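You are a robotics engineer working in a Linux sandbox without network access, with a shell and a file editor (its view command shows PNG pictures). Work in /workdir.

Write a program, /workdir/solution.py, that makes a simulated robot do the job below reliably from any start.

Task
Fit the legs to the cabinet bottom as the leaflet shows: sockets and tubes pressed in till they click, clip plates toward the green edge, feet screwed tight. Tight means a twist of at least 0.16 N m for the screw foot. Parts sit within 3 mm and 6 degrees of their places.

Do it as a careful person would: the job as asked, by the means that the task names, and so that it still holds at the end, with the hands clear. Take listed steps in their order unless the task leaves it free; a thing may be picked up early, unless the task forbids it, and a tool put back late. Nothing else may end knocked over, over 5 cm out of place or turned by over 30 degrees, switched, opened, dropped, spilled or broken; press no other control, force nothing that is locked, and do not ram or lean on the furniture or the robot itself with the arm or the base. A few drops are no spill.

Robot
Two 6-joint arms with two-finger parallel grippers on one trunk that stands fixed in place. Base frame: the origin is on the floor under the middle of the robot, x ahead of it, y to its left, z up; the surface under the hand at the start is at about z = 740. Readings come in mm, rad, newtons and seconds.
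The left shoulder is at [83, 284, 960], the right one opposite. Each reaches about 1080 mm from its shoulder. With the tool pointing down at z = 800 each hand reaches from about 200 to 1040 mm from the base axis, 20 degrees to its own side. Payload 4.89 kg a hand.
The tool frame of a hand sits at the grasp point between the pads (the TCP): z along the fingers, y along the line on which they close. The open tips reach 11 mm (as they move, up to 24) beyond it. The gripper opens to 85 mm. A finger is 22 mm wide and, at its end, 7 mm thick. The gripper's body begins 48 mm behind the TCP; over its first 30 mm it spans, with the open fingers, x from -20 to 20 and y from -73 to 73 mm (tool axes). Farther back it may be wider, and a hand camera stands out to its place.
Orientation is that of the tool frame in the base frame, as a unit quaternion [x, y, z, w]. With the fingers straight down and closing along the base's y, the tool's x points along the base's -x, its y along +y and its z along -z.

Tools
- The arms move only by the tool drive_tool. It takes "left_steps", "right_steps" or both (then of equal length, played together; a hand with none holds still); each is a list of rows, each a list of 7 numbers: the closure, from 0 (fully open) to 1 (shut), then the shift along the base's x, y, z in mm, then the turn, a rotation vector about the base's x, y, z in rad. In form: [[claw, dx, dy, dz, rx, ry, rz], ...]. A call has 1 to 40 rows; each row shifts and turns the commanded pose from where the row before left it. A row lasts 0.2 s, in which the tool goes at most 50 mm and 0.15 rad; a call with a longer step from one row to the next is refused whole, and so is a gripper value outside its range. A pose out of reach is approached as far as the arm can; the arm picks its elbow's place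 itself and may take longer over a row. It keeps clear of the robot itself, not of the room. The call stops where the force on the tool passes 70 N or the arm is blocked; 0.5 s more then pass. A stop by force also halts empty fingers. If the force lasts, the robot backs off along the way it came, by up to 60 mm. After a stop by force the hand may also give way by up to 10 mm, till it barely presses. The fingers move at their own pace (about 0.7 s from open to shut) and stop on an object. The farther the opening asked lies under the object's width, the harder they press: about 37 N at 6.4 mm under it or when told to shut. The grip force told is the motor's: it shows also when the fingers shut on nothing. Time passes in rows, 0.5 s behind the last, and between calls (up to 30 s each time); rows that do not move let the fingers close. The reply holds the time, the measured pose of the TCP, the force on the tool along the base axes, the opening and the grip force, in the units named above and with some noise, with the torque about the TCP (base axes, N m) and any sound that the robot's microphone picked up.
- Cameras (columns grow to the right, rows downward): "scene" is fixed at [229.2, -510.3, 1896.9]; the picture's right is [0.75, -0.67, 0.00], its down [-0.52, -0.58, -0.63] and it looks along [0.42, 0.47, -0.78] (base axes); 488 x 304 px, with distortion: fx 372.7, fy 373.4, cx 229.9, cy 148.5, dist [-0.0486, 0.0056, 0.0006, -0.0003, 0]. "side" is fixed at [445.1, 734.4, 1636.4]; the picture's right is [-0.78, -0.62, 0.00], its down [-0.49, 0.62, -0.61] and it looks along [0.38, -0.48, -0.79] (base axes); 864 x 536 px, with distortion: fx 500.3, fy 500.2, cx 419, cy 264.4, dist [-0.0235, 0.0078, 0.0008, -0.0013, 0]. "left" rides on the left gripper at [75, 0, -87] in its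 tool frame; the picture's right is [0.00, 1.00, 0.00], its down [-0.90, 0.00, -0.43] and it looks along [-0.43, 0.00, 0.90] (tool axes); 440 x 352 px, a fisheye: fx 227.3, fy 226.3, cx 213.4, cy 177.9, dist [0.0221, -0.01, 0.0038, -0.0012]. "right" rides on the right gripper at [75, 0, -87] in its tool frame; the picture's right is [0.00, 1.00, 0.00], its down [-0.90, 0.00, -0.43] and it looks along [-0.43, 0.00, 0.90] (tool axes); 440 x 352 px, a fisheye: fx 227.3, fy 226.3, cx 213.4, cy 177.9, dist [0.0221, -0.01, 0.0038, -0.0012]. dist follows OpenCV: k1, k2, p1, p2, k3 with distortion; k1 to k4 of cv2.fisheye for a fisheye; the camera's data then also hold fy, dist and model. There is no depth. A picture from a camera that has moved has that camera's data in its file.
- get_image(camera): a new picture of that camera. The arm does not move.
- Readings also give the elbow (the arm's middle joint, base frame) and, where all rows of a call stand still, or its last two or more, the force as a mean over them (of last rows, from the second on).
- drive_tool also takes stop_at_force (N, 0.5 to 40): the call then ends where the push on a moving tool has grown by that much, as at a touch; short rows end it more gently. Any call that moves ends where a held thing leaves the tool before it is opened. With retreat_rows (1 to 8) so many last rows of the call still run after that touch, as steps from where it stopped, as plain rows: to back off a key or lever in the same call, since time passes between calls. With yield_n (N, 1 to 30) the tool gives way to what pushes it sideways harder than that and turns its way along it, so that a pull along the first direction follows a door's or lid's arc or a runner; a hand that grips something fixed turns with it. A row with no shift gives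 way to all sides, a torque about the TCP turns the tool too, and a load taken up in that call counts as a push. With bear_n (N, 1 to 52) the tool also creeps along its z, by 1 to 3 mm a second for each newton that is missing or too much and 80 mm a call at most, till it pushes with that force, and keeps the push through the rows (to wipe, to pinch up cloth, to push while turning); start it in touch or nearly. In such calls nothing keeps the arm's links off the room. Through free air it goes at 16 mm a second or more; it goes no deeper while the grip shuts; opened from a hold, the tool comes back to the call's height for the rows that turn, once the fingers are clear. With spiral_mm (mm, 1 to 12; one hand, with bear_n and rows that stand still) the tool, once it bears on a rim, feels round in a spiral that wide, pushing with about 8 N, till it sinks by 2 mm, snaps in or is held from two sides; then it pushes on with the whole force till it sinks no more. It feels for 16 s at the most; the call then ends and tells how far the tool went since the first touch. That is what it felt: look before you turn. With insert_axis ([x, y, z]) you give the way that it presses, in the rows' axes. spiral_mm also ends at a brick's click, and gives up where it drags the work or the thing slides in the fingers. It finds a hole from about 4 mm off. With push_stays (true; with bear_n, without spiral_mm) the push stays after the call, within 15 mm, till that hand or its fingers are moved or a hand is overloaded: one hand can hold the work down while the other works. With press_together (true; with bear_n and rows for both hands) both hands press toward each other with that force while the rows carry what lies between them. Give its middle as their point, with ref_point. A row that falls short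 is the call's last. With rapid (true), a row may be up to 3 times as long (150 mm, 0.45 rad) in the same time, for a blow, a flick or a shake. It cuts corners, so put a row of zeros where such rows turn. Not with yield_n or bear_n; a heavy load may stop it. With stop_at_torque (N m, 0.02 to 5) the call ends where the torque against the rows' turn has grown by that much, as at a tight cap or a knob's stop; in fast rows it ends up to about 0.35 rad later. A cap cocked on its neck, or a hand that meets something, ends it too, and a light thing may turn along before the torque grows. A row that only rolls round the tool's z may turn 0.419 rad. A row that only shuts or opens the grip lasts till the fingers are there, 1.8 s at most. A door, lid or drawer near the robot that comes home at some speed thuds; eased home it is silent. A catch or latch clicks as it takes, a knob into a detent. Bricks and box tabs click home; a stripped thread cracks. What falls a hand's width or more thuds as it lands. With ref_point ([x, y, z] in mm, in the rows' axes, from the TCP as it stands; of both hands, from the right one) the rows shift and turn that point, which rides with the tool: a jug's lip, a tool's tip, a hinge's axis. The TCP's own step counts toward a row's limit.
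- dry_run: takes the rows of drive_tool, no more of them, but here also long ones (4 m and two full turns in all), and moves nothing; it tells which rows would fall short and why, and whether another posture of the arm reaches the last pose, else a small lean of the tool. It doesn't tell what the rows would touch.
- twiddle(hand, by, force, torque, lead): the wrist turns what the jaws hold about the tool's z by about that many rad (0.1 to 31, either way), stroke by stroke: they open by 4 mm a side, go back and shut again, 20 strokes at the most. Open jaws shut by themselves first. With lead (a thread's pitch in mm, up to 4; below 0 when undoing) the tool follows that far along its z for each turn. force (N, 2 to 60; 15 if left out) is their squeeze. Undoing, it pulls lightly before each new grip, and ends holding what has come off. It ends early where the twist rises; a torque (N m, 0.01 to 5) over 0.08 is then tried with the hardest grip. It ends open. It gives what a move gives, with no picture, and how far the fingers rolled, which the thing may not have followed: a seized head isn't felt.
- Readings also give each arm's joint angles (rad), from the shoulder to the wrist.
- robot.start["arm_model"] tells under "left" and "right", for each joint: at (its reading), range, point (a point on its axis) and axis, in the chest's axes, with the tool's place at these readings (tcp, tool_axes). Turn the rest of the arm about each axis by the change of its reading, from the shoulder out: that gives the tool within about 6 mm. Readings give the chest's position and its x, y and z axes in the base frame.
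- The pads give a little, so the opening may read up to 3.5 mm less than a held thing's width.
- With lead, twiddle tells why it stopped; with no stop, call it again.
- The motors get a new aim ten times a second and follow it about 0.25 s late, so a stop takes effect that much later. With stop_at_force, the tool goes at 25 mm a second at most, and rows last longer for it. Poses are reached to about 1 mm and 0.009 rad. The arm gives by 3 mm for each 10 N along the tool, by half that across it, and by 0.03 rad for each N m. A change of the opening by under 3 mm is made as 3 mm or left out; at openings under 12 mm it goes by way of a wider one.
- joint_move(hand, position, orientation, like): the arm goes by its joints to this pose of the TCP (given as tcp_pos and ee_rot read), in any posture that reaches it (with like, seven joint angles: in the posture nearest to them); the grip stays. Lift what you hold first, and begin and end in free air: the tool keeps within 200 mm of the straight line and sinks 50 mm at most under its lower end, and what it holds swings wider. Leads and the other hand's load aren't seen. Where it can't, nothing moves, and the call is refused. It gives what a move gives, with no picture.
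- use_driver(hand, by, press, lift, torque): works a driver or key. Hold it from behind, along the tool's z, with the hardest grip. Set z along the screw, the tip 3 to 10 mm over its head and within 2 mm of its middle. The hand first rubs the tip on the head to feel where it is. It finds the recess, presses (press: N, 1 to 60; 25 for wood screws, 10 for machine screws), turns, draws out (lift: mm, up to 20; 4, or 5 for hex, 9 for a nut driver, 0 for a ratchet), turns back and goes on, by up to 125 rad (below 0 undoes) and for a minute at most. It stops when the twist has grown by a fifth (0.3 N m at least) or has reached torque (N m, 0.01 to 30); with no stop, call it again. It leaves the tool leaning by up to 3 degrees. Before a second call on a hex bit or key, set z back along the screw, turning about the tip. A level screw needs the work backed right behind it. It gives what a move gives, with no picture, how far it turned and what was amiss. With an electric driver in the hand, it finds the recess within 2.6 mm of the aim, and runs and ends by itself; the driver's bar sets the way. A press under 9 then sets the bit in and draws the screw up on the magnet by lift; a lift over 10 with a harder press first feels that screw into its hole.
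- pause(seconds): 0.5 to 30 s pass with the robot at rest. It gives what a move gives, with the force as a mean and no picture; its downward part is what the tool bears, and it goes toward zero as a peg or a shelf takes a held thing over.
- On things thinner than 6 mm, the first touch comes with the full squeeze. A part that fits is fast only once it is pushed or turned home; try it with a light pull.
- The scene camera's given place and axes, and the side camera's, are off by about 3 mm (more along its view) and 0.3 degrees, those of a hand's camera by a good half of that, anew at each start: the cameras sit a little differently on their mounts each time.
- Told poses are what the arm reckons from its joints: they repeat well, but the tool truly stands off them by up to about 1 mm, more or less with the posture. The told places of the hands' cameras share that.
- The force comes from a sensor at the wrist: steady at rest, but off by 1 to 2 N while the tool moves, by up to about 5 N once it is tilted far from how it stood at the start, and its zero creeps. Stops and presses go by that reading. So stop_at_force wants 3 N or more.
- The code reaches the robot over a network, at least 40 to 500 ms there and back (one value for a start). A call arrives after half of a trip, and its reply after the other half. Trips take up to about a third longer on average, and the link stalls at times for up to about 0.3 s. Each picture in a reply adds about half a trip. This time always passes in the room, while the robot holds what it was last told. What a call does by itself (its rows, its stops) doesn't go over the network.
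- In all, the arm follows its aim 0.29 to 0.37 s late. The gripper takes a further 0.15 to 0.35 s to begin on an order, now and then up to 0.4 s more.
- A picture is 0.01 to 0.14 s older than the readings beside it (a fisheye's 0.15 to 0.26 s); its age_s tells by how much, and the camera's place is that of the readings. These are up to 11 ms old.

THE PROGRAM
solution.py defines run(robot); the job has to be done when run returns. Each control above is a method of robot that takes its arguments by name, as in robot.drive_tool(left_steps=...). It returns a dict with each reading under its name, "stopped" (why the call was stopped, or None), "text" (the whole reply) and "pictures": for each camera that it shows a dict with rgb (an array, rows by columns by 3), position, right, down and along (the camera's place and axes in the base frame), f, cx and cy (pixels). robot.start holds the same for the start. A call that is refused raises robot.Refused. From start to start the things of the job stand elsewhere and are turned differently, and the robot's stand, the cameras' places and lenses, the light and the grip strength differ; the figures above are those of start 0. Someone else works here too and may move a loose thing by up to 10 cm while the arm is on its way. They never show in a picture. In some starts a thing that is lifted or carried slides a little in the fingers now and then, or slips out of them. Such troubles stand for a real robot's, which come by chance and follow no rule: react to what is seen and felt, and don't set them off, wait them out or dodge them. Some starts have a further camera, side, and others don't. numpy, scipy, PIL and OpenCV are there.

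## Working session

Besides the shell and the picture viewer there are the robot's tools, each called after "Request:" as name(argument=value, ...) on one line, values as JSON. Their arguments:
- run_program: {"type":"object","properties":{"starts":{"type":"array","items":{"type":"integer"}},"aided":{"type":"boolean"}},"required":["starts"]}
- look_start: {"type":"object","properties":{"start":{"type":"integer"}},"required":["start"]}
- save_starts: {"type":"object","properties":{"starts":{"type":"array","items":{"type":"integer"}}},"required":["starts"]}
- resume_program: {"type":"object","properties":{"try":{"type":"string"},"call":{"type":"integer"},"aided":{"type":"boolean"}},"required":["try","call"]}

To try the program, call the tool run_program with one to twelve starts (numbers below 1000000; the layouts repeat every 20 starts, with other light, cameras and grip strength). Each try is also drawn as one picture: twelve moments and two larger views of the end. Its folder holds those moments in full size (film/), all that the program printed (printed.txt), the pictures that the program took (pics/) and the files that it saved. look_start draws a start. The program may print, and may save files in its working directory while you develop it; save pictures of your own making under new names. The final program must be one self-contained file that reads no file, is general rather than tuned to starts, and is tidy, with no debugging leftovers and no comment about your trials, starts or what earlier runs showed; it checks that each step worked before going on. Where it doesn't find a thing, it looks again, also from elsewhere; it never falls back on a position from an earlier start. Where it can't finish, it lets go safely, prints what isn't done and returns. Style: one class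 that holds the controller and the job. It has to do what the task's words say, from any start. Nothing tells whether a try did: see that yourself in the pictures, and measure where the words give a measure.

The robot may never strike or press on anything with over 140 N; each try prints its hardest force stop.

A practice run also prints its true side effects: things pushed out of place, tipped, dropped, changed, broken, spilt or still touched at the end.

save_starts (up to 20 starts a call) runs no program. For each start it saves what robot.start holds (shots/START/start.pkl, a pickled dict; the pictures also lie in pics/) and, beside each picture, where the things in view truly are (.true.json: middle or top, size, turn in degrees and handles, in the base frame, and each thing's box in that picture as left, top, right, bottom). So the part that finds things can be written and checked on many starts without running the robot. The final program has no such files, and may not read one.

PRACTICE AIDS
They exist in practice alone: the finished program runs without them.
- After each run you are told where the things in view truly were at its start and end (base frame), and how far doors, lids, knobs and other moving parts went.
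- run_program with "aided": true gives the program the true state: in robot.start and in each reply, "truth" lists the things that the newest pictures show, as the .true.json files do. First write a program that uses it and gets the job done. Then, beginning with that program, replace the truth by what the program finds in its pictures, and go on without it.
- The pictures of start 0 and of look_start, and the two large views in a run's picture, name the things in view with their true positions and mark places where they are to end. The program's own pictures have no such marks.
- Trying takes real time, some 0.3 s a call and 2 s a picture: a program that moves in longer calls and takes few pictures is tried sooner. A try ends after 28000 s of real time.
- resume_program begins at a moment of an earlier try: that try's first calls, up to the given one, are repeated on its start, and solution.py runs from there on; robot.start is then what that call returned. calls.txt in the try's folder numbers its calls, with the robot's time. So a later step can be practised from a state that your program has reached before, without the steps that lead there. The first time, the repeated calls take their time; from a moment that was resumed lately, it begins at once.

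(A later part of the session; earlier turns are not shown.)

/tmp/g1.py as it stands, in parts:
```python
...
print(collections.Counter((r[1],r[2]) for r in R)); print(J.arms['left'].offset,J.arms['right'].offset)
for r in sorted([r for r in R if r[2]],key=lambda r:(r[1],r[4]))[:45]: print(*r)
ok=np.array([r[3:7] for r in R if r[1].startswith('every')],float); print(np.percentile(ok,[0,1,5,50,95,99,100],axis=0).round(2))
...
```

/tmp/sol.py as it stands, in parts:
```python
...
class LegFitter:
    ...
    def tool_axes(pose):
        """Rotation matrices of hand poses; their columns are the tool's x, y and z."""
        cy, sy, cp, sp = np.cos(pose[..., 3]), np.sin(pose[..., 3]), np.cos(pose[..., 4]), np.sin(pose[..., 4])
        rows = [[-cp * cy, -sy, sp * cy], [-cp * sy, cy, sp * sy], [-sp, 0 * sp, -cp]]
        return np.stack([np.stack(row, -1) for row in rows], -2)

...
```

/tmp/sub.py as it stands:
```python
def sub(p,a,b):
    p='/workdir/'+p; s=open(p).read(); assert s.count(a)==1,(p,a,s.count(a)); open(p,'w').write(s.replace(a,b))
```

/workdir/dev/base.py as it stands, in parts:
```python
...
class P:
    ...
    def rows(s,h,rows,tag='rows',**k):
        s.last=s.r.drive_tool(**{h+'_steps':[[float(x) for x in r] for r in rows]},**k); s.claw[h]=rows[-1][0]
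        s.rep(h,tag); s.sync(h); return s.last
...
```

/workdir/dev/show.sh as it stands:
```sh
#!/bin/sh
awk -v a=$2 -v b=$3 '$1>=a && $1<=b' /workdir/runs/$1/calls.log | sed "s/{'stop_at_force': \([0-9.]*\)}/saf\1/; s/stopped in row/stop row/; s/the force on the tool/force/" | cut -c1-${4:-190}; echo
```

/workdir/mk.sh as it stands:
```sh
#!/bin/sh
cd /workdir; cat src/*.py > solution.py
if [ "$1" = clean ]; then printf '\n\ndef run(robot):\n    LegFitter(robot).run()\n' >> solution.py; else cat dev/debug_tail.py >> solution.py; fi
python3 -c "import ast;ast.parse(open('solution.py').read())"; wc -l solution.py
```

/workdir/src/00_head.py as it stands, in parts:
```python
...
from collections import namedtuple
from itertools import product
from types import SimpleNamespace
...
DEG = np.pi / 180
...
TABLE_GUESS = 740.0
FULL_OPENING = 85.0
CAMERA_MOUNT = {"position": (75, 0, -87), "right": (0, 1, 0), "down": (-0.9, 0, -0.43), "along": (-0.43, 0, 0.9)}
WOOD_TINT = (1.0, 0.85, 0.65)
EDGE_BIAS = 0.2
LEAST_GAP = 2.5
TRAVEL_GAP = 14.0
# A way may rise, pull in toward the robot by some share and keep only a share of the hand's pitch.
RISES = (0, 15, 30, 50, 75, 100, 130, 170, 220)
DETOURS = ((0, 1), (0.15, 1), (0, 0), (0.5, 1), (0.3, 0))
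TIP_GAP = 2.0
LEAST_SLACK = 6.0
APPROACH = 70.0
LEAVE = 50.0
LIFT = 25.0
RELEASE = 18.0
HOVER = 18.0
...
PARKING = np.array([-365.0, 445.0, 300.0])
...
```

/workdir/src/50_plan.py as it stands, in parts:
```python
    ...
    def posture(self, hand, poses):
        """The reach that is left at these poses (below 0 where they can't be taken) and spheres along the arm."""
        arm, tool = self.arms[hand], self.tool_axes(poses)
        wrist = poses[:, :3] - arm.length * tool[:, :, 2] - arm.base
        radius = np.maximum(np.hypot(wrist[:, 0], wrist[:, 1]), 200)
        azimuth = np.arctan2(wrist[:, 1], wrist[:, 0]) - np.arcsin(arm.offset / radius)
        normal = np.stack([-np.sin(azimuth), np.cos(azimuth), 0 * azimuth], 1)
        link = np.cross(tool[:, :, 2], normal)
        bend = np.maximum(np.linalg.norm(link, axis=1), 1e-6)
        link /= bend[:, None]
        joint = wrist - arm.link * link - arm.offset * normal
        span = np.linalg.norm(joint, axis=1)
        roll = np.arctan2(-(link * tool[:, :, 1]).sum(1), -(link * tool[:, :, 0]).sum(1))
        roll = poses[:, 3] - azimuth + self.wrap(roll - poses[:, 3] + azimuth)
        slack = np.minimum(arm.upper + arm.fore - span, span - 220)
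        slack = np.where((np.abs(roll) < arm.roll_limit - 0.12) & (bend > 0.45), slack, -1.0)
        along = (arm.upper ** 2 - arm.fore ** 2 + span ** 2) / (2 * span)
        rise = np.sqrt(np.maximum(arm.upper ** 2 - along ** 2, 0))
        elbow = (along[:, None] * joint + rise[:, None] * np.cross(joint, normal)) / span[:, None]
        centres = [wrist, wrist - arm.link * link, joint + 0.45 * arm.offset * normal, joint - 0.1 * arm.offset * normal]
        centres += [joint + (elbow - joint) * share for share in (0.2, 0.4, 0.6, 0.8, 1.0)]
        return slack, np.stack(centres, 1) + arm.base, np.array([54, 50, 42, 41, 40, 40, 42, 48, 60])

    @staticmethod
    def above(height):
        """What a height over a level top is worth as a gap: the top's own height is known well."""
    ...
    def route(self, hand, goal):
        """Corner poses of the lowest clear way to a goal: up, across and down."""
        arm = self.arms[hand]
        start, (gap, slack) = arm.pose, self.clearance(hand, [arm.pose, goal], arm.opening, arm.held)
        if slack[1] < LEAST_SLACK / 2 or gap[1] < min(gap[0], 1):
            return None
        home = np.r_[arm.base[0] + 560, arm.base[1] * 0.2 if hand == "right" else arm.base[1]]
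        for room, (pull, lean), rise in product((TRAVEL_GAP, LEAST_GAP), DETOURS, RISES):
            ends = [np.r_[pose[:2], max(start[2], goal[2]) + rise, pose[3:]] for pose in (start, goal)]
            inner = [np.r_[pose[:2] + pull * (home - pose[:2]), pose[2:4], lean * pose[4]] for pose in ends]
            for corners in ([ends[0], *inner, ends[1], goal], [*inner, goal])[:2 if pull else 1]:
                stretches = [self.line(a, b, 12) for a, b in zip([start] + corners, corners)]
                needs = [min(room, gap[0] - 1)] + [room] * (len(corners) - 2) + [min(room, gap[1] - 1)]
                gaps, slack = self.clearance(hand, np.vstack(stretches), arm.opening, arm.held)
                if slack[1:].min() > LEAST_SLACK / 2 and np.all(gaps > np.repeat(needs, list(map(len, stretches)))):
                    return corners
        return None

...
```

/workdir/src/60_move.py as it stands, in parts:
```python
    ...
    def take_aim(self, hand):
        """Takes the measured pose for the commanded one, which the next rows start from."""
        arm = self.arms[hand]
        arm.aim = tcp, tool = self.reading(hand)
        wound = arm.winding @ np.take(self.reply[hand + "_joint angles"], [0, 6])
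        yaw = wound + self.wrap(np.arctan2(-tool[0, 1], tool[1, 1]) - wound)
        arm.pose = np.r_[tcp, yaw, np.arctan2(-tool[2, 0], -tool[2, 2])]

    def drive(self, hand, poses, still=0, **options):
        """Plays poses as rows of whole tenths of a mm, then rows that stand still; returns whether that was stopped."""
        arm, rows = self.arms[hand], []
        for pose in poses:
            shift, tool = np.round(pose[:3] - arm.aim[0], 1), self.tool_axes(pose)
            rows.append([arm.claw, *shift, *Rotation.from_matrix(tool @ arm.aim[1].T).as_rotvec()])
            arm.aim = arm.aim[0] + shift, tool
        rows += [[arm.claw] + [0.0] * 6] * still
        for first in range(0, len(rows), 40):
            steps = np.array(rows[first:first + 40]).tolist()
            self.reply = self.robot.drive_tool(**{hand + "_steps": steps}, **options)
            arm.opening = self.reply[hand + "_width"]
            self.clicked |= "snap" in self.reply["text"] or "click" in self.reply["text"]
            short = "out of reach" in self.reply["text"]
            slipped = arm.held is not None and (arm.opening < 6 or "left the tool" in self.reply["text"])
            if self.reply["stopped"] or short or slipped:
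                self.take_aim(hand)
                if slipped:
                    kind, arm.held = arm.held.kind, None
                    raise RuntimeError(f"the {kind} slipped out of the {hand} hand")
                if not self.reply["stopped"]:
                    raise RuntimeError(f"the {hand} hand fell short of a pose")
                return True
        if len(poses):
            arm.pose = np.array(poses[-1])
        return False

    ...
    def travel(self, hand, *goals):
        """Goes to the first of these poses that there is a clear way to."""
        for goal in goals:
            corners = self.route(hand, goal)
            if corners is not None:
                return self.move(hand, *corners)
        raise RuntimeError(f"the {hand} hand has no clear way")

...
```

```bash
cd /workdir && cat dev/debug_tail.py; sed -n 1,200p dev/off.py | grep -n "^def " 
```

```text
import pickle, time, traceback
OPT = eval(open('/workdir/dev/opt.txt').read())
class Spy:
    def __init__(s, r): s.r = r; s.start = r.start; s.Refused = r.Refused; s.truth = []; s.n = 0; s.log = open('calls.log', 'w')
    def get_image(s, **k):
        s.n += 1; r = s.r.get_image(**k); s.truth = r.get('truth', []); return r
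    def drive_tool(s, **k):
        s.n += 1; r = s.r.drive_tool(**k); h = 'left' if 'left_steps' in k else 'right'
        e = (Rotation.from_quat(r[h + '_ee_rot']) * Rotation.from_quat([0, 1, 0, 0]).inv()).as_euler('ZYX', degrees=True)
        extra = [l for l in r['text'].split('\n') if not l.startswith(('stops so far', 'time_s', 'left_', 'right_', 'chest ', 'left joints', 'right joints'))]
        print(s.n, r['time_s'], h[0], len(k[h + '_steps']), {a: b for a, b in k.items() if 'steps' not in a and 'axis' not in a} or '', r[h + '_tcp_pos'], e.round(1).tolist(), 'F', r[h + '_contact_force'], 'T', r[h + '_ft_torque'][2], 'w', r[h + '_width'], r[h + '_gripper_force'], [x[:75] for x in extra] or '', file=s.log, flush=True)
        if OPT.get('watch'):
            T = s.r.get_image(camera='scene').get('truth', []); s.n += 1
            print('   W', [(q['name'].split()[-1][:4], *[int(c) for c in q['centre']], int(q['yaw'])) for q in T if any(w in q['name'] for w in OPT['watch']) and q['centre'][2] > OPT.get('above', 0)], file=s.log, flush=True)
        if s.n > OPT.get('calls', 1e9): raise SystemExit
        return r
class Debug(LegFitter):
    def say(s, *a): print(s.robot.n, *a, file=s.robot.log, flush=True)
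    def true(s, t):
        c = [q for q in s.robot.truth if t.kind in q['name']]
        if not c: return 'no truth'
        m = s.middle(t) + (t.rot @ [-6.7, 0, 0] if t.kind == 'clip' else 0)
        q = min(c, key=lambda q: np.linalg.norm(m - q['centre']))
        yaw = np.degrees(np.arctan2(t.rot[1, 0], t.rot[0, 0])) - 90 - q['yaw']
        return 'err %s yaw %.1f tilt %.1f/%s' % ((m - q['centre']).round(1), s.wrap(yaw, {'socket': 90, 'clip': 360}.get(t.kind, 1e-3)), np.degrees(np.arccos(min(1, t.rot[2, 2]))), q['tilt'])
    def look(s, hand):
        v = super().look(hand); a = s.arms[hand]
        pickle.dump(dict(picture=v.picture, truth=s.robot.truth, hand=hand, arms=s.arms, panel=s.panel, loose=s.loose, legs=s.legs, table=s.table, walls=s.walls, stands=s.stands, span=s.table_span), open('look%04d.pkl' % s.robot.n, 'wb'))
        return v
    def survey(s, *a):
        super().survey(*a); s.say('SURVEY', s.panel.pos.round(1), s.table_span.round().ravel(), [(p.kind[0], *p.pos[:2].round().astype(int).tolist(), round(float(p.share), 2), *([] if s.upright(p) else ["FALLEN"])) for p in s.loose])
    def note(s, what, *f):
        rv = lambda a, b: np.degrees(Rotation.from_matrix(b.rot @ a.rot.T).as_rotvec()).round(1)
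        if what == 'pick': s.say('PICK', f[3].kind, f[0].hand, 'w', f[0].grip.width, np.degrees(f[0].pose[3:]).round(), 'share %.2f' % f[1], 'moved', (f[3].pos - f[2].pos).round(1), s.true(f[3]))
        elif what == 'in hand': s.say('HAND', f[2].kind, 'share %.2f' % f[1], *(('moved', (f[3].pos - f[2].pos).round(1), rv(f[2], f[3]), s.true(f[3]), '| prior', s.true(f[2])) if f[3] else ()))
        elif what == 'leg': s.say('LEG', f[0].name, 'share %.2f' % f[1], 'moved', (f[3].pos - f[2]).round(1), 'at', f[3].pos.round(1), 'lean', (f[3].rot[:2, 2] * 130).round(1))
        elif what == 'set': s.say('SET', s.arms[f[0]].held.kind, f[1].name, 'rim', f[2], 'click', f[3], 'off', (s.arms[f[0]].pose - f[5])[:3].round(1))
        elif what == 'check': s.say('CHECK', f[1], 'share %.2f' % f[2], *(((f[3].pos - s.seated(f[1], f[0]).pos).round(1), 'yaw %.1f' % np.degrees(np.arctan2(f[3].rot[1, 0], f[3].rot[0, 0]))) if f[3] else ('NONE',)))
        elif what == 'setback': s.say('SETBACK', f[0]); print('  at call', s.robot.n)
        else: s.say(what.upper(), *[np.round(x, 2) if isinstance(x, (float, np.ndarray)) else x for x in f])
    faults = {}; counts = {}
    def fault(s, what, kind):
        s.counts[what, kind] = n = s.counts.get((what, kind), 0) + 1
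        return s.faults.get((what, kind, n))
    def line_up(s, hand, leg):
        a = s.arms[hand]; share = s.fault('drop', a.held.kind)
        if share:
            over = s.shifted(s.hold_over(hand, s.seated(a.held.kind, leg)), (ENTRY[a.held.kind] - SEAT[a.held.kind] + HOVER) * UP)
            goal = a.pose + share * (over - a.pose); goal[2] = max(over[2], a.pose[2])
            s.travel(hand, *(s.shifted(goal, r * UP) for r in (0, 30, 60, 100, 140)))
            s.say('FAULT drop', a.held.kind, a.pose[:3].round()); s.robot.drive_tool(**{hand + '_steps': [[0, 0, 0, 0, 0, 0, 0]] * 3}); s.drive(hand, [], 8)
        poses = super().line_up(hand, leg); yaw = s.fault('askew', a.held.kind)
        if yaw:
            s.say('FAULT askew'); t = s.seated('clip', leg); t.rot = s.about_z(yaw * DEG) @ t.rot; out = []
            for p in poses:
                t.pos[2] = s.in_room(a.held, p[:3], s.tool_axes(p)).pos[2]; out.append(min(s.holds_at(a.held, t), key=lambda q: abs(q[3] - p[3])))
            s.skip = yaw > 0; return out
        return poses
    skip = False
    def set_right(s, leg):
        if s.skip: s.skip = False; return
        super().set_right(leg)
    def set_in(s, hand, leg):
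        global PRESSES
        keep = PRESSES; weak = s.fault('weak', s.arms[hand].held.kind)
        if weak: s.say('FAULT weak'); PRESSES = (weak,)
        try: super().set_in(hand, leg)
        finally: PRESSES = keep
import os
def resumed(robot, d):
    if robot.start['time_s'] < 1: return
    st = pickle.load(open(open('/workdir/dev/resume.txt').read().strip(), 'rb'))
    for k in ('panel', 'loose', 'legs', 'table', 'walls', 'stands'): setattr(d, k, st[k])
    d.steps = [(kind, leg) for kind in SEAT for leg in d.legs if kind != 'clip' or leg.spot[0] < 0]
    d.table_span, d.surveyed = st['span'], True
    for h in HANDS:
        for k, v in vars(st['arms'][h]).items(): setattr(d.arms[h], k, v)
        d.take_aim(h)
    for t in d.loose + [a.held for a in d.arms.values() if a.held is not None]: t.shape = np.array(SHAPES[t.kind], float)
    d.first_look = lambda: None; real = d.survey
    def skip(*a): d.survey = real
    d.survey = skip
def run(robot):
    t = time.time(); spy = Spy(robot)
    if robot.start['time_s'] > 1: spy.start = pickle.load(open('/workdir/shots/0/start.pkl', 'rb'))
    d = Debug(spy); d.reply = robot.start; resumed(robot, d); 
    layout = int(np.argmax([sum(np.linalg.norm(np.subtract(c, q['centre'])) < 2 for c in L for q in robot.start.get('truth', [])) for L in pickle.load(open('/workdir/dev/layouts.pkl', 'rb'))]))
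    d.faults = OPT.get('faults', {}).get(layout if robot.start['time_s'] < 1 else 'resumed', {}); d.counts = {}
    if d.faults: print('faults', d.faults)
    try: d.run()
    except SystemExit: pass
    print('calls', d.robot.n, 'sim', d.reply['time_s'], 'real %.0f' % (time.time() - t))
5:def build(extra=''):
8:def pic(f):
10:def draw(J,v,things,sc=2,col=(0,255,0)):
18:def tile(ims,cols):
22:def blank(ns):
27:def truth(s):
32:def tmid(J,t):
34:def surveyed(ns,s):
44:def blank(ns,s=0):
48:def world(ns,s):
60:def state(ns,f):
66:def crop(J,v,things,size=110,out=660,gamma=.55,mark=True):
74:def state(ns,f):
82:def looks(run): return sorted(glob.glob(f'/workdir/runs/{run}/look*.pkl'))
83:def first(ns,run):
96:def merged(D):
102:def compare(J,found,T,tol=5):
111:def dropped(ns,s,which):
```

```bash
cd /workdir && echo '{}' > dev/opt.txt && ./mk.sh && sed -i 's/^for r in sorted(\[r for r in R if r\[2\]\],key=lambda r:(r\[1\],r\[4\]))\[:45\]: print(\*r)/for r in [r for r in R if "body" in r[1]]: print(*r)/' /tmp/g1.py && OMP_NUM_THREADS=1 python3 /tmp/g1.py
```

```text
1704 solution.py
Counter({('every row is in reac', False): 910, ('the arm would meet the other arm', True): 75, ("the arm would meet the robot's body", True): 9, ('the arm would meet the other arm', False): 4, ('joint 6 at its end (1 is at the shoulder', False): 1, ('joint 6 at its end (1 is at the shoulder', True): 1})
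-133.99906293075784 134.02438526368638
l the arm would meet the robot's body True 72.0 0.77 -74.91 26.04 961.0 606.0 824.0 -111.0 -62.0
r the arm would meet the robot's body True 182.69 -0.83 -53.42 23.95 776.0 -138.0 898.0 -53.0 58.0
l the arm would meet the robot's body True 213.93 0.86 -59.31 23.1 788.0 527.0 867.0 84.0 60.0
l the arm would meet the robot's body True 212.42 0.79 -98.07 25.42 833.0 425.0 814.0 58.0 63.0
l the arm would meet the robot's body True 261.16 0.88 -61.24 22.59 610.0 637.0 836.0 103.0 61.0
l the arm would meet the robot's body True 180.97 0.77 -79.81 25.99 845.0 626.0 883.0 -106.0 -60.0
l the arm would meet the robot's body True 45.07 0.83 -40.36 23.88 964.0 512.0 822.0 -100.0 -58.0
l the arm would meet the robot's body True 285.58 0.83 -96.45 24.15 729.0 451.0 875.0 64.0 63.0
l the arm would meet the robot's body True 167.09 0.84 -81.6 23.79 612.0 -169.0 836.0 17.0 64.0
[[ 6.1500e+00 -8.9000e-01 -1.5090e+02 -4.3000e-01]
 [ 8.3000e+00 -8.6000e-01 -1.2690e+02  2.3480e+01]
 [ 1.7030e+01 -7.3000e-01 -1.0063e+02  2.9520e+01]
 [ 1.4874e+02 -2.0000e-02 -3.4940e+01  4.9800e+01]
 [ 2.8359e+02  7.0000e-01  2.2040e+01  6.6410e+01]
 [ 2.9524e+02  8.3000e-01  4.1910e+01  6.8750e+01]
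 [ 2.9827e+02  8.8000e-01  5.4660e+01  6.9360e+01]]
(np.float64(121.34639849512587), np.float64(-0.8748176601728935), np.float64(-72.43665731960198), np.float64(18.063386659752396)) (np.float64(288.5712525279687), np.float64(0.621272589382039), np.float64(-126.92024869956764), np.float64(30.474442463298075))
```

```bash
cd /workdir && grep -n "SURVEY\|SETBACK\|FAULT\|HOLES\|PICK" runs/024_start65/calls.log | head -30 | cut -c1-260; ls runs/024_start65 | head -20; dev/show.sh 024_start65 40 95 170 | head -70
```

```text
19:30 SURVEY [793.3 174.4 758.7] [ 568. -421. 1268.  769.] [('s', 822, -290, 0.85), ('f', 642, -251, 0.84), ('t', 974, -122, 0.82), ('t', 923, -193, 0.81), ('t', 1009, 597, 0.79), ('f', 621, -166, 0.79), ('s', 778, 622, 0.78), ('s', 777, -131, 0.75), ('f', 630
24:36 PICK socket left w 41.5 [-1.  0.] share 0.80 moved [ 0.4 -0.1  0.1] err [ 0.3 -0.5  0.5] yaw 0.3 tilt 0.0/0
30:41 FAULT drop socket [877. 364. 814.]
36:46 HOLES 0 [0. 0. 0.]
40:49 HOLES 0 [0. 0. 0.]
44:52 HOLES 0 [0. 0. 0.]
47:54 HOLES 0 [0. 0. 0.]
48:54 SETBACK the rear left leg's place isn't seen where it was
51:56 HOLES 0 [0. 0. 0.]
54:58 HOLES 0 [0. 0. 0.]
57:60 HOLES 0 [0. 0. 0.]
60:62 HOLES 0 [0. 0. 0.]
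61:62 SETBACK the rear left leg's place isn't seen where it was
62:62 SETBACK the socket doesn't go on as it is held
83:91 SURVEY [784.  108.5 758.7] [ 568. -421. 1268.  769.] [('s', 822, -290, 0.84), ('f', 642, -251, 0.81), ('t', 923, -193, 0.81), ('t', 974, -122, 0.8), ('f', 620, -166, 0.78), ('t', 1009, 597, 0.77), ('s', 778, 623, 0.75), ('t', 936, 494, 0.75), ('s', 719, 
84:91 SETBACK the right hand has no clear way
87:93 SETBACK the right hand has no clear way
88:93 SETBACK the right hand has no clear way
91:95 SETBACK the right hand has no clear way
92:95 SETBACK the right hand has no clear way
95:97 SETBACK the right hand has no clear way
96:97 SETBACK the right hand has no clear way
99:99 SETBACK the right hand has no clear way
100:99 SETBACK the right hand has no clear way
103:101 SETBACK the right hand has no clear way
104:101 SETBACK the right hand has no clear way
107:103 SETBACK the right hand has no clear way
108:103 SETBACK the right hand has no clear way
111:105 SETBACK the right hand has no clear way
112:105 SETBACK the right hand has no clear way
calls.log
calls.txt
film
film.png
look0003.pkl
look0006.pkl
look0010.pkl
look0012.pkl
look0014.pkl
look0016.pkl
look0018.pkl
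look0022.pkl
look0024.pkl
look0026.pkl
look0028.pkl
look0030.pkl
look0034.pkl
look0036.pkl
look0046.pkl
look0049.pkl
40 95.9 l 4  [777.6, 507.0, 802.1] [-0.6, 0.1, 0.1] F [0.2, -0.6, -0.4] T -0.03 w 42.1 43.6 
41 98.6 l 10  [877.1, 363.8, 814.0] [-0.1, 0.2, -0.2] F [0.3, -0.6, -0.1] T 0.0 w 42.1 43.5 
41 FAULT drop socket [877. 364. 814.]
42 100.8 l 3  [877.1, 363.9, 813.9] [-0.1, 0.2, -0.2] F [0.3, 0.1, 0.3] T 0.0 w 85.0 0.1 
43 104.0 l 8  [877.1, 363.8, 814.0] [-0.1, 0.2, -0.2] F [-0.1, -0.1, -0.1] T 0.0 w 42.1 43.3 
44 105.7 l 5  [877.7, 291.7, 815.3] [-0.1, -0.1, 0.7] F [0.6, 6.3, 2.5] T -0.13 w 42.1 43.4 
45 107.3 l 4  [877.5, 289.3, 815.0] [0.8, 0.3, 0.0] F [0.0, 6.9, 4.9] T 0.14 w 42.1 43.0 
46 HAND socket share 0.90 moved [  1.4   0.4 -18.6] [ 0.  -0.7 -0.7] err [0.7 0.1 1.2] yaw -1.1 tilt 0.4/2 | prior err [-0.4 -0.2 19.8] yaw -0.4 tilt 0.4/2
46 HOLES 0 [0. 0. 0.]
47 110.5 l 10  [877.0, 260.9, 814.6] [-0.2, 0.2, -0.5] F [0.3, 0.1, 2.8] T 0.0 w 42.1 43.1 
48 112.1 l 4  [877.5, 263.4, 814.5] [0.1, 0.0, -0.7] F [-1.3, -2.1, 5.6] T -0.07 w 42.1 43.5 
49 HAND socket share 0.94 moved [ 0.1 -0.1 -0.2] [-0.   0.4  0.5] err [ 1.  -0.1  0.2] yaw -0.3 tilt 0.9/0 | prior err [ 0.8 -0.   0.3] yaw -0.8 tilt 1.0/0
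49 HOLES 0 [0. 0. 0.]
50 116.1 l 13  [877.3, 439.2, 811.7] [0.2, 0.3, 0.1] F [0.4, 0.0, -0.6] T 0.0 w 42.1 43.6 
51 117.7 l 4  [876.7, 439.3, 813.9] [0.1, -0.2, -0.1] F [-0.1, -0.1, -0.9] T -0.02 w 42.1 44.0 
52 HAND socket share 0.78 moved [-0.2  0.  -0. ] [0.  0.5 0. ] err [ 0.4 -0.1 -0.2] yaw -0.1 tilt 0.2/1 | prior err [ 0.4 -0.1 -0.2] yaw -0.2 tilt 0.5/1
52 HOLES 0 [0. 0. 0.]
53 121.8 l 14  [876.6, 463.6, 814.0] [0.1, -0.2, -0.1] F [0.4, -0.4, -0.3] T 0.01 w 41.7 42.8 
54 HAND socket share 0.77 moved [-0.2 -0.2  1.2] [-0.   0.4 -4.3] err [0.6 0.5 0.2] yaw -0.4 tilt 0.4/0 | prior err [ 0.7  0.7 -1.1] yaw 3.9 tilt 0.2/0
54 HOLES 0 [0. 0. 0.]
54 SETBACK the rear left leg's place isn't seen where it was
55 126.6 l 17  [881.4, 288.8, 831.8] [4.5, -0.3, -0.2] F [0.5, 0.2, 0.1] T 0.01 w 41.7 43.0 
56 HAND socket share 0.86 moved [ 0.  -0.  -0.1] [-0.   0.2 -0.1] err [1.2 0.4 0.7] yaw -0.3 tilt 0.5/0 | prior err [1.1 0.4 0.8] yaw -0.2 tilt 0.4/0
56 HOLES 0 [0. 0. 0.]
57 128.7 l 4  [883.4, 264.3, 831.4] [4.5, -0.3, -0.2] F [0.4, 0.2, -0.7] T 0.0 w 41.7 42.3 
58 HAND socket share 0.85 moved [-0. -0. -0.] [-0.   0.1 -0.2] err [ 1.1 -0.1  0.4] yaw -0.4 tilt 0.6/0 | prior err [ 1.1 -0.1  0.4] yaw -0.2 tilt 0.5/0
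58 HOLES 0 [0. 0. 0.]
59 131.4 l 7  [869.2, 438.5, 831.3] [4.5, -0.3, -0.1] F [0.2, -0.2, -0.6] T -0.01 w 41.7 42.5 
60 HAND socket share 0.89 moved [ 0. -0.  0.] [ 0.  -0.   0.1] err [1.  0.  0.4] yaw -0.4 tilt 0.6/0 | prior err [1.  0.1 0.4] yaw -0.5 tilt 0.6/0
60 HOLES 0 [0. 0. 0.]
61 133.5 l 4  [867.3, 462.9, 831.0] [4.4, -0.6, 0.3] F [0.3, -0.4, -0.3] T -0.01 w 41.7 42.7 
62 HAND socket share 0.87 moved [-0. -0. -0.] [-0.   0.1 -0.1] err [ 1.4 -0.4  0.1] yaw -0.5 tilt 0.4/1 | prior err [ 1.4 -0.4  0.2] yaw -0.4 tilt 0.3/1
62 HOLES 0 [0. 0. 0.]
62 SETBACK the rear left leg's place isn't seen where it was
62 SETBACK the socket doesn't go on as it is held
63 135.2 l 2  [867.3, 462.9, 830.9] [4.4, -0.6, 0.3] F [0.5, -0.2, -0.2] T -0.01 w 41.7 42.3 
64 142.3 l 32  [720.4, 99.1, 838.9] [-179.7, -0.7, -0.3] F [-0.1, 0.2, 0.1] T 0.0 w 41.7 42.7 
65 146.2 l 19 saf4.0 [720.8, 99.0, 813.5] [-179.7, -0.7, -0.3] F [0.0, -0.5, 0.5] T 0.01 w 41.7 42.7 ['stop row 16 (left hand): force changed by as much as ']
65 PUT left [-180.      0.78] [ 0.    0.   -0.17  0.    0.  ] err [-54.3 268.8  18.5] yaw -1.5 tilt 0.4/0
66 147.9 l 3  [720.8, 99.0, 813.5] [-179.7, -0.7, -0.3] F [0.4, -0.4, 0.4] T 0.01 w 59.7 0.1 
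67 149.7 l 5  [720.7, 98.8, 863.4] [-179.7, -0.7, -0.3] F [0.1, -0.1, -0.2] T -0.02 w 59.7 0.1 
68 150.9 r 2  [428.5, -269.7, 1058.0] [-0.1, 0.1, 0.1] F [0.4, 0.6, 0.2] T -0.02 w 85.0 0.0 
69 152.7 l 3  [720.7, 98.8, 863.3] [-179.7, -0.7, -0.3] F [0.1, 0.1, -0.2] T -0.01 w 85.0 0.0 
70 160.5 l 35  [733.6, 284.0, 1030.3] [-0.1, -0.2, -0.2] F [0.2, -0.1, 0.2] T 0.0 w 85.0 0.0 
72 163.6 l 11  [760.0, 478.6, 1000.7] [-0.1, 0.0, 0.2] F [0.1, 0.4, 0.2] T 0.01 w 85.0 0.1 
74 168.4 l 19  [820.1, 499.5, 990.9] [89.8, 0.2, 0.1] F [-0.2, -0.5, 0.2] T 0.01 w 85.0 0.1 
76 172.6 l 16  [890.3, 528.7, 990.9] [0.1, -9.8, -0.0] F [-0.2, -0.3, -0.5] T 0.0 w 85.0 0.1 
78 176.8 l 16  [820.4, 518.6, 990.6] [-90.0, -0.1, -0.2] F [0.5, 0.1, -0.1] T -0.01 w 85.0 0.1 
80 181.7 l 20  [428.2, 618.3, 1058.7] [0.1, 0.0, 0.0] F [0.3, -0.1, -0.3] T 0.0 w 85.0 0.2 
81 183.1 r 3  [428.5, -269.7, 1058.0] [-0.1, 0.1, 0.1] F [0.1, 0.1, 0.2] T -0.02 w 85.0 0.0 
82 187.3 r 17  [733.2, 64.7, 1030.1] [-0.1, 0.1, 0.1] F [-0.2, 0.3, -0.1] T -0.02 w 85.0 0.0 
84 190.4 r 11  [759.0, -130.3, 1000.3] [-0.1, 0.1, 0.1] F [0.4, 0.2, 0.1] T -0.01 w 85.0 0.1 
86 195.2 r 19  [819.3, -150.6, 989.9] [-89.8, 0.0, -0.3] F [-0.1, 0.2, 0.7] T 0.0 w 85.0 0.1 
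88 200.6 r 22  [888.8, -180.4, 989.8] [0.0, -10.0, -0.3] F [0.1, 1.2, -0.5] T -0.04 w 85.0 0.1 
90 205.9 r 22  [819.2, -170.3, 989.9] [89.8, 0.0, 0.0] F [0.0, 0.5, 0.3] T -0.02 w 85.0 0.0 
91 SURVEY [784.  108.5 758.7] [ 568. -421. 1268.  769.] [('s', 822, -290, 0.84), ('f', 642, -251, 0.81), ('t', 923, -193, 0.81), ('t', 974, -122, 0.8), ('f', 620, -166, 0
91 SETBACK the right hand has no clear way
92 226.5 l 2  [428.2, 618.4, 1058.6] [0.1, 0.0, 0.0] F [0.0, -0.2, -0.2] T 0.0 w 85.0 0.1 
93 227.7 r 2  [819.1, -170.3, 989.9] [89.8, 0.0, 0.0] F [-0.1, 0.2, 0.0] T -0.02 w 85.0 0.2 
93 SETBACK the right hand has no clear way
93 SETBACK the right hand has no clear way
94 230.8 l 2  [428.2, 618.4, 1058.6] [0.1, 0.0, 0.0] F [0.1, -0.4, 0.0] T 0.0 w 85.0 0.1 
95 231.9 r 2  [819.1, -170.3, 989.9] [89.8, -0.2, 0.0] F [-0.1, 0.5, 0.3] T -0.03 w 85.0 0.0 
95 SETBACK the right hand has no clear way
95 SETBACK the right hand has no clear way
```

```bash
cd /workdir && grep -n "SETBACK" runs/024_start63/calls.log | head -5 | cut -c1-200; n=$(grep "SETBACK" runs/024_start63/calls.log | sed -n 2p | cut -d' ' -f1); grep -n "out of reach" runs/024_start63/calls.log | head -3 | cut -c1-250
```

```text
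44:55 SETBACK a socket isn't where it was
283:288 SETBACK the foot slipped out of the left hand
289:293 SETBACK no foot is seen on the rear left leg
502:518 SETBACK the foot slipped out of the right hand
508:523 SETBACK no foot is seen on the rear right leg
539:563 1582.7 r 5  [694.4, 115.8, 789.4] [150.1, 65.2, 0.2] F [3.4, 0.4, 0.3] T -0.26 w 58.0 0.0 ['right hand out of reach, approached as far as the arm can: row 1 (row 1: th']
```

```bash
cd /workdir && grep -i "force stop\|hardest" runs/024_start69/printed.txt | head; awk '/stop row|stopped/ && !/changed by as much/ && !/torque/' runs/024_start69/calls.log | cut -c1-260 | head
```

```text
43 117.3 l 8  [807.2, 439.5, 815.6] [2.2, -0.1, -0.0] F [-0.3, -0.8, 0.6] T 0.02 w 0.0 38.1 ['stopped in row 1 (left hand): the force on the tool passed its limit at 85 ']
```

```bash
cd /workdir && dev/show.sh 024_start63 556 570 330; grep "^56[3-6] " runs/024_start63/calls.txt | cut -c1-500; dev/show.sh 024_start69 38 46 260
```

```text
556 1561.1 r 16 saf4.0 [796.3, 66.9, 794.0] [-20.9, -54.8, 0.1] F [2.9, 0.4, 0.9] T -0.15 w 66.5 0.0 
557 1563.1 r 3  [796.2, 66.9, 794.0] [-20.9, -54.9, 0.2] F [2.9, 0.5, 0.9] T -0.16 w 40.4 51.3 
558 1564.7 r 4  [796.0, 67.6, 818.9] [-20.9, -54.8, 0.1] F [3.5, 0.8, 0.6] T -0.23 w 40.4 51.1 
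559 1573.7 r 40  [702.1, 110.6, 894.2] [150.2, 64.7, 0.2] F [3.5, 0.3, 0.7] T -0.24 w 40.4 50.8 
560 1575.9 r 7  [703.0, 110.4, 812.0] [150.3, 64.6, 0.3] F [3.5, 0.8, 0.7] T -0.3 w 40.4 50.7 
561 1579.9 r 19 saf4.0 [703.2, 110.6, 784.8] [150.3, 65.2, 0.3] F [3.2, 0.5, 2.0] T -0.26 w 40.4 51.0 ['stop row 17 (right hand): force changed by as much as']
561 PUT right [150. -65.] [ 0.    0.   -2.21  0.    0.  ] err [-85.7  36.7   6. ] yaw 0.0 tilt 57.7/180
562 1581.7 r 3  [703.2, 110.6, 784.8] [150.1, 65.2, 0.2] F [3.4, 0.4, 1.2] T -0.26 w 58.0 0.1 
563 1582.7 r 5  [694.4, 115.8, 789.4] [150.1, 65.2, 0.2] F [3.4, 0.4, 0.3] T -0.26 w 58.0 0.0 ['right hand out of reach, approached as far as the arm can: row 1 (row 1: th']
563 SETBACK the right hand fell short of a pose
564 1583.8 l 2  [430.0, 621.3, 1058.5] [0.0, 0.0, 0.0] F [-0.2, 0.2, -0.2] T -0.04 w 85.2 0.1 
565 1585.0 r 2  [694.5, 115.6, 789.2] [150.1, 65.2, 0.2] F [3.4, 0.4, 0.2] T -0.26 w 58.0 0.1 
566 1587.4 r 3  [752.2, 104.6, 778.2] [139.6, 63.0, -1.9] F [28.1, -2.9, -54.1] T 0.46 w 71.2 0.1 ['stop row 2 (right hand): force passed its limit at 38']
567 1590.0 r 5  [851.4, 81.7, 822.0] [97.8, 58.3, -34.7] F [7.2, 0.1, 6.0] T -0.48 w 70.0 0.0 ['the right forearm leant on something, up to 389 N', 'hardest press of base, trunk or arm so far: 308 N', 'stop row 1 (right hand): force passed its limit at 44']
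567 SETBACK the right hand was stopped on its way: stop row 1 (right hand): force passed its limit at 440 N (the readings are from after the stop); the commanded pose is now the measured one
567 SETBACK the right hand has no clear way
568 SETBACK row 1 steps farther than a row can; nothing moved
569 1595.6 l 2  [431.0, 621.6, 1056.8] [0.0, 0.3, 0.0] F [0.0, 0.7, -0.4] T -0.04 w 85.2 0.0 ['hardest press of base, trunk or arm so far: 308 N']
570 1597.8 r 2  [836.6, 84.4, 786.8] [77.1, 59.5, -54.1] F [141.5, 148.5, -20.0] T -21.05 w 74.0 0.1 ['hardest press of base, trunk or arm so far: 308 N', 'stop row 2 (right hand): force passed its limit at 27']

563 1582.7 s drive_tool
564 1583.8 s drive_tool
565 1585.0 s drive_tool
566 1587.4 s drive_tool
38 105.3 l 16 saf4.0 [759.1, 490.3, 777.4] [3.9, 0.0, 0.0] F [-0.6, 0.2, 0.5] T 0.02 w 67.2 0.1 
39 108.2 l 3  [759.2, 490.4, 777.6] [3.9, 0.0, 0.0] F [-1.0, 0.6, 4.1] T 0.03 w 42.0 49.0 
40 110.1 l 4  [759.1, 489.7, 802.0] [3.9, 0.0, 0.0] F [-0.3, -0.1, -0.5] T 0.02 w 42.0 49.5 
41 112.8 l 8  [806.9, 439.7, 813.8] [2.5, 0.0, -0.1] F [-0.3, -0.3, -0.6] T 0.01 w 42.0 49.2 
41 FAULT drop socket [806. 440. 814.]
42 115.1 l 3  [806.9, 439.6, 814.1] [2.2, 0.0, -0.1] F [-0.5, -0.1, -0.3] T -0.01 w 85.2 0.0 
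43 117.3 l 8  [807.2, 439.5, 815.6] [2.2, -0.1, -0.0] F [-0.3, -0.8, 0.6] T 0.02 w 0.0 38.1 ['stop row 1 (left hand): force passed its limit at 85 ']
43 SETBACK the socket slipped out of the left hand
44 119.4 l 3  [807.3, 439.8, 815.3] [2.1, 0.0, -0.1] F [-0.6, -0.5, 0.0] T 0.02 w 18.0 0.0 
45 121.6 l 5  [807.2, 439.6, 865.5] [2.2, 0.0, -0.1] F [-0.1, 0.4, 0.2] T 0.01 w 18.0 0.0 
46 124.7 l 10  [847.3, 365.1, 918.5] [-0.1, -15.1, 0.3] F [0.1, 0.9, 0.1] T -0.05 w 18.0 0.1 
```

```bash
cd /workdir && cat >> /tmp/g1.py <<'E'
A=np.array([r[3:7] for r in R],float)
for zl in (.65,.69,.72):
  for wl in (-100,-110,-120,-130):
    m=(abs(A[:,1])<zl)&(A[:,2]>wl); print(zl,wl,m.mean().round(3),np.sort(A[m,3])[:5].round())
E
OMP_NUM_THREADS=1 python3 /tmp/g1.py | tail -12; grep -h "^[0-9]* PUT\|^[0-9]* PICK" runs/02[34]_*/calls.log | grep -o "\(PUT\|PICK\) [a-z]* [a-z]* *w* *[0-9.]* *\[[^]]*\]" | awk '{p=$NF; gsub(/[]]/,"",p); if (p+0>45 || p+0<-45) print}' | sort | uniq -c
```

```text
0.65 -100 0.793 [23. 28. 30. 30. 30.]
0.65 -110 0.811 [23. 28. 30. 30. 30.]
0.65 -120 0.82 [23. 28. 30. 30. 30.]
0.65 -130 0.828 [23. 28. 30. 30. 30.]
0.69 -100 0.821 [23. 28. 29. 29. 29.]
0.69 -110 0.84 [23. 28. 29. 29. 29.]
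0.69 -120 0.849 [23. 28. 29. 29. 29.]
0.69 -130 0.857 [23. 28. 29. 29. 29.]
0.72 -100 0.84 [12. 14. 23. 28. 28.]
0.72 -110 0.862 [12. 14. 23. 28. 28.]
0.72 -120 0.873 [12. 14. 23. 28. 28.]
0.72 -130 0.882 [12. 14. 23. 28. 28.]
      1 PICK foot left w 40 [-9. 50.]
      1 PICK foot right w 40 [-22.  55.]
      1 PUT left [ 45.   -63.21]
      1 PUT left [-105.   65.]
      1 PUT left [-120.   65.]
      1 PUT left [-165.    -63.85]
      1 PUT left [-165.    -64.05]
      3 PUT left [-165.  -65.]
      1 PUT left [-30.   61.9]
      1 PUT right [-30.  65.]
      1 PUT right [-60. -65.]
      1 PUT right [150. -65.]
```

```bash
cd /workdir && for f in runs/01[5-9]_*/calls.log runs/02[0-4]_*/calls.log; do awk -v f=$(dirname $f | cut -d/ -f2) '{l[NR]=$0} /SETBACK the .* slipped/ { inj=0; for(i=NR-4;i<NR;i++) if (l[i] ~ /FAULT/) inj=1; if(!inj){ k=NR-1; while(l[k] !~ /^[0-9]+ [0-9.]+ [lr] /) k--; j=NR; while(j>0 && l[j] !~ /PICK/) j--; split(l[j],p," "); split(l[k],q," "); print f, $4, "calls since pick", q[1]-p[1], substr(l[k],1,58), (l[k] ~ /row [0-9]+/ ? substr(l[k], match(l[k],/row [0-9]+/), 7) : "") } }' $f; done
```

```text
015_start21 clip calls since pick 71 335 885.9 r 11  [819.0, -172.8, 999.8] [0.3, 0.1, 0.0] F [ row 11 
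015_start24 tube calls since pick 5 195 418.6 r 24  [679.7, 53.6, 912.0] [19.3, -35.5, 0.1] F  row 23 
015_start24 clip calls since pick 5 311 665.1 r 22  [887.6, -197.2, 945.9] [-39.4, -15.1, -0.1 row 7 (
015_start30 tube calls since pick 5 197 399.3 r 26  [882.1, -253.8, 909.9] [-69.9, -25.0, -0.1 row 4 (
022_start21 tube calls since pick 5 195 531.2 r 20  [889.3, -205.6, 912.0] [-50.0, -20.2, 0.1] row 4 (
023_start24 socket calls since pick 13 49 103.8 l 32  [869.4, 281.7, 822.3] [-7.6, -0.4, 0.1] F [ row 5 (
024_start62 clip calls since pick 5 339 800.1 r 40  [699.9, 66.4, 859.5] [59.3, -9.9, -0.2] F  row 17 
024_start67 tube calls since pick 5 142 357.6 l 11  [917.5, 439.8, 913.5] [-0.1, -0.1, 0.0] F  row 5 (
024_start67 tube calls since pick 5 183 470.1 l 11  [885.5, 326.5, 913.3] [5.5, -0.1, -0.1] F  row 8 (
```

```bash
cd /workdir && cat /tmp/sub.py && cat > /tmp/p1.py <<'E'
exec(open('/tmp/sub.py').read())
sub('src/50_plan.py', """        slack = np.minimum(arm.upper + arm.fore - span, span - 220)
        slack = np.where((np.abs(roll) < arm.roll_limit - 0.12) & (bend > 0.45), slack, -1.0)
        along = (arm.upper ** 2 - arm.fore ** 2 + span ** 2) / (2 * span)
        rise = np.sqrt(np.maximum(arm.upper ** 2 - along ** 2, 0))
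        elbow = (along[:, None] * joint + rise[:, None] * np.cross(joint, normal)) / span[:, None]
        centres = [wrist, wrist - arm.link * link, joint + 0.45 * arm.offset * normal, joint - 0.1 * arm.offset * normal]
        centres += [joint + (elbow - joint) * share for share in (0.2, 0.4, 0.6, 0.8, 1.0)]
""", """        along = (arm.upper ** 2 - arm.fore ** 2 + span ** 2) / (2 * span)
        rise = np.sqrt(np.maximum(arm.upper ** 2 - along ** 2, 0))
        elbow = (along[:, None] * joint + rise[:, None] * np.cross(joint, normal)) / span[:, None]
        unfolded = (bend > np.cos(MOST_SIDEWAYS)) & (((joint - elbow) * link).sum(1) > arm.fore * np.cos(MOST_FOLD))
        slack = np.minimum(arm.upper + arm.fore - span, span - 220)
        slack = np.where(unfolded & (np.abs(roll) < arm.roll_limit - 0.12), slack, -1.0)
        centres = [wrist, wrist - arm.link * link] + [joint + share * arm.offset * normal for share in (0.45, -0.1)]
        centres += [joint + (elbow - joint) * share for share in (0.2, 0.4, 0.6, 0.8, 1.0)]
""")
sub('src/00_head.py', """LEAST_SLACK = 6.0
""", """LEAST_SLACK = 6.0
# Leaning farther out of the arm's plane, or folded farther back, a hand comes too near its own forearm.
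MOST_SIDEWAYS = 42 * DEG
MOST_FOLD = 128 * DEG
""")
sub('src/00_head.py', """TRAVEL_GAP = 14.0
""", """TRAVEL_GAP = 14.0
CARRY_GAP = 32.0
""")
sub('src/50_plan.py', """        for room, (pull, lean), rise in product((TRAVEL_GAP, LEAST_GAP), DETOURS, RISES):
""", """        roomy = product([CARRY_GAP] * (arm.held is not None), DETOURS[:1], RISES[:3])
        for room, (pull, lean), rise in chain(roomy, product((TRAVEL_GAP, LEAST_GAP), DETOURS, RISES)):
""")
sub('src/00_head.py', "from itertools import product", "from itertools import chain, product")
sub('src/60_move.py', """            shift, tool = np.round(pose[:3] - arm.aim[0], 1), self.tool_axes(pose)
            rows.append([arm.claw, *shift, *Rotation.from_matrix(tool @ arm.aim[1].T).as_rotvec()])
            arm.aim = arm.aim[0] + shift, tool
""", """            shift, tool = pose[:3] - arm.aim[0], self.tool_axes(pose)
            turn = Rotation.from_matrix(tool @ arm.aim[1].T).as_rotvec()
            count = int(max(np.linalg.norm(shift) / ROW_SHIFT, np.linalg.norm(turn) / ROW_TURN)) + 1
            shift = np.round(shift / count, 1)
            rows += [[arm.claw, *shift, *turn / count]] * count
            arm.aim = arm.aim[0] + count * shift, tool
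""")
sub('src/00_head.py', """FULL_OPENING = 85.0
""", """FULL_OPENING = 85.0
ROW_SHIFT = 49.0
ROW_TURN = 0.148
""")
sub('src/60_move.py', """        arm = self.arms[hand]
        if not arm.parked:
            self.travel(hand, np.r_[self.panel.pos + PARKING * [1, 1 if hand == "left" else -1, 1], 0, 0])
""", """        arm, side = self.arms[hand], 1 if hand == "left" else -1
        if not arm.parked:
            self.travel(hand, *(np.r_[self.panel.pos + PARKING * [1, side * share, 1], 0, 0] for share in (1, 0.85, 0.7)))
""")
E
python3 /tmp/p1.py && ./mk.sh && cat /tmp/e8.py | head -40; cat /tmp/e5.py | head -30
```

```text
def sub(p,a,b):
    p='/workdir/'+p; s=open(p).read(); assert s.count(a)==1,(p,a,s.count(a)); open(p,'w').write(s.replace(a,b))
1715 solution.py
import sys; sys.path.insert(0,'/workdir/dev')
from off import *
ns=build(); UP=ns['UP']; DEG=ns['DEG']; rng=np.random.default_rng(int(sys.argv[1]))
CASES={'tube':[(90,0)],'foot':[(75,0),(180,0)],'socket':[(105,0),(180,0)],'clip':[(90,180),(0,0),(90,90)]}
order=list(ns['SEAT'])
for kind in sys.argv[2:]:
  for tilt,spin in CASES[kind]:
    res=[];t=time.time()
    for trial in range(14):
        J=world(ns,int(rng.choice(SV))); k=order.index(kind); n=rng.integers(0,4)
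        J.loose=[p for p in J.loose if order.index(p.kind)>k]
        for i,g in enumerate(J.legs): g.fitted=[q for q in order[:k+(i<n)] if q!='clip' or g.spot[0]<0]
        leg=J.legs[n if kind!='clip' else n|1]
        if kind=='clip' and 'clip' in leg.fitted: leg.fitted.remove('clip')
        while 1:
            xy=np.r_[leg.spot+[794,175]+rng.normal(0,90,2),0]; xy[2]=J.floor_under(xy)
            p=J.turned(J.resting(kind,rng.uniform(0,360),tilt,spin),0*UP,xy); H=np.vstack([J.hull(p),J.middle(p)])
            if J.on_table(H,15).all() and np.ptp(J.floor_under(H))==0 and all(J.distance(o,H).min()>8 for o in J.loose+J.stacks()+J.stands): break
        J.loose.append(p)
        plan=J.choose([p],leg,True) if J.upright(p) else None
        if plan: res.append('D'); continue
        plan=J.choose([p],leg,False)
        if plan is None: res.append(f'NONE{xy[:2].round().astype(int).tolist()}'); continue
        held=J.in_hand(p,plan.pose[:3],J.tool_axes(plan.pose)); J.loose.remove(p) if 0 else J.loose.pop()
        c,pose=J.best_hold(plan.hand,held,plan.grip.width,None,J.loose); q=J.in_room(held,pose[:3],J.tool_axes(pose))
        tl=np.degrees(np.arccos(abs(q.rot[2,2]) if kind=='clip' else np.clip(q.rot[2,2],-1,1)))
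        arm=J.arms[plan.hand]; arm.pose=J.shifted(plan.pose,25*UP); arm.held=held; arm.opening=plan.grip.width
        r=J.route(plan.hand,J.shifted(pose,25*UP))
        arm.held=None; arm.opening=plan.opening; arm.pose=np.array([430,175+(445 if plan.hand=='left' else -445),1060,0,0.]); J.loose.append(p)
        r2=J.route(plan.hand,J.shifted(plan.pose,back=70))
        res.append(f"{tl:.0f}"+(f"/y{np.degrees(np.arctan2(q.rot[1,0],q.rot[0,0])):.0f}" if kind=='clip' else '')+f"(g{ns['GRIPS'][kind].index(plan.grip)} p{np.degrees(plan.pose[4]):.0f}>{np.degrees(pose[4]):.0f} c{J.least:.0f})"+('' if r else '!route')+('' if r2 else '!approach'))
    print(kind,tilt,spin,' '.join(res),'%.1fs each'%((time.time()-t)/14),flush=True)
import sys; sys.path.insert(0,'/workdir/dev')
from off import *
ns=build(); ims=[]; w=int(sys.argv[1])
for s in (41,42,43,44,47,48):
    J,V,T=dropped(ns,s,w); J.loose=first(ns,f'020_start{s}')[0].find_parts(first(ns,f'020_start{s}')[1])
    t=time.time(); found=J.find_parts(V); e,m,x=compare(J,found,T)
    print(s,len(T),J.panel.pos.round(),'odd',[(a[0][0],*a[1:]) for a in e if a[3]>3 or a[4]>3],'\n   miss',m,'extra',x,round(time.time()-t,1),flush=True)
    for p in found:
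        if p.kind=='tube' and not J.upright(p):
            v=J.near_views(p,V)[0]; top=J.make('tube',p.pos,p.rot); top.shape[0,6]=85; ims.append(crop(J,v,[top],160,260))
cv2.imwrite(f'/tmp/a{w}.png',tile(ims,6))
```

```bash
cd /workdir && export OMP_NUM_THREADS=1; (timeout 550 python3 /tmp/e8.py 1 tube foot > /tmp/o1.txt 2>&1 &) ; timeout 550 python3 /tmp/e8.py 2 socket clip > /tmp/o2.txt 2>&1; sleep 5; cat /tmp/o1.txt /tmp/o2.txt | cut -c1-520
```

```text
tube 90 0 50(g0 p25>65 c20) 0(g0 p25>-65 c3) NONE[898, 433] 5(g2 p20>-65 c5) 0(g0 p-25>65 c2) 25(g1 p0>65 c13) 0(g0 p25>-65 c1) 0(g0 p-25>65 c2) NONE[964, -259] 0(g0 p25>-65 c2) 0(g0 p25>-65 c1) NONE[671, -93] 10(g2 p-25>55 c8) 0(g0 p25>-65 c2) 3.6s each
foot 75 0 NONE[803, -2] 0(g0 p-15>60 c1) 0(g0 p10>-65 c5) 0(g0 p10>-65 c2) NONE[770, 362] 0(g0 p15>-60 c2) 0(g0 p-35>40 c3) 0(g0 p10>-65 c2) 0(g0 p15>-60 c1) 0(g0 p10>-65 c0) 25(g1 p-15>-65 c18) 0(g0 p10>-65 c2) 0(g0 p-15>60 c2) NONE[972, 63] 1.9s each
foot 180 0 75(g1 p40>-65 c25) 70(g1 p45>-65 c25) 70(g1 p45>-65 c26) 55(g1 p60>-65 c24) 70(g1 p45>-65 c25) 60(g1 p55>-65 c24) 75(g1 p40>-65 c25) 60(g1 p55>-65 c24) 60(g1 p55>-65 c24) 65(g1 p50>-65 c24) 65(g1 p50>-65 c26) 80(g1 p35>-65 c27) 60(g1 p55>-65 c24) 60(g1 p55>-65 c24) 7.4s each
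socket 105 0 10(g2 p30>-65 c9) 0(g0 p40>-65 c2) 0(g0 p40>-65 c2) 40(g2 p0>-65 c20) 0(g0 p40>-65 c4) NONE[964, -36] NONE[891, 474] 0(g2 p40>-65 c5) 0(g0 p40>-65 c2) 0(g0 p40>-65 c2) 0(g2 p40>-65 c5) 0(g0 p40>-65 c4) 0(g0 p40>-65 c2) 5(g0 p35>-65 c7) 3.5s each
socket 180 0 70(g2 p45>-65 c25) 65(g2 p50>-65 c24) 75(g3 p40>-65 c25) 65(g2 p50>-65 c24) 65(g2 p50>-65 c25) 60(g3 p55>-65 c24) 70(g2 p45>-65 c25) 70(g3 p45>-65 c26) 65(g2 p50>-65 c24) 65(g3 p50>-65 c26) 55(g3 p60>-65 c24) 65(g3 p50>-65 c25) 70(g2 p45>-65 c26) NONE[1133, 557] 6.1s each
/tmp/e8.py:26: RuntimeWarning: invalid value encountered in arccos
  tl=np.degrees(np.arccos(abs(q.rot[2,2]) if kind=='clip' else np.clip(q.rot[2,2],-1,1)))
clip 90 180 25/y45(g2 p0>-65 c20) 0/y15(g2 p45>-45 c6) 0/y45(g2 p25>-65 c6) 0/y45(g2 p25>-65 c6) NONE[638, 123] 15/y-120(g2 p10>-65 c24) 5/y45(g2 p20>-65 c10) 5/y-105(g2 p30>-55 c17) 0/y45(g2 p25>-65 c7) 0/y30(g2 p40>-50 c8) nan/y45(g2 p25>-65 c11) 0/y45(g2 p25>-65 c6) 0/y45(g2 p25>-65 c6) 0/y15(g2 p45>-45 c6) 9.7s each
clip 0 0 D D D D 0/y-0(g1 p0>-0 c0) D D 0/y-0(g2 p5>5 c0) 0/y5(g4 p0>-0 c0) 0/y-0(g1 p5>5 c1) D 0/y-0(g1 p5>5 c0) D D 0.3s each
clip 90 90 nan/y-15(g6 p35>-55 c4) 0/y15(g5 p40>-50 c6) 0/y15(g6 p40>-50 c5) 0/y15(g5 p40>-50 c5) 0/y45(g5 p30>-60 c8) 0/y-15(g5 p-45>45 c6) 0/y-15(g5 p45>-45 c4) 10/y-30(g6 p15>-65 c10) 0/y-15(g6 p35>-55 c4) 0/y30(g5 p35>-55 c4) NONE[971, 351] nan/y-15(g6 p35>-55 c6) 0/y30(g5 p40>-50 c6) 0/y15(g5 p40>-50 c3) 5.7s each
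```

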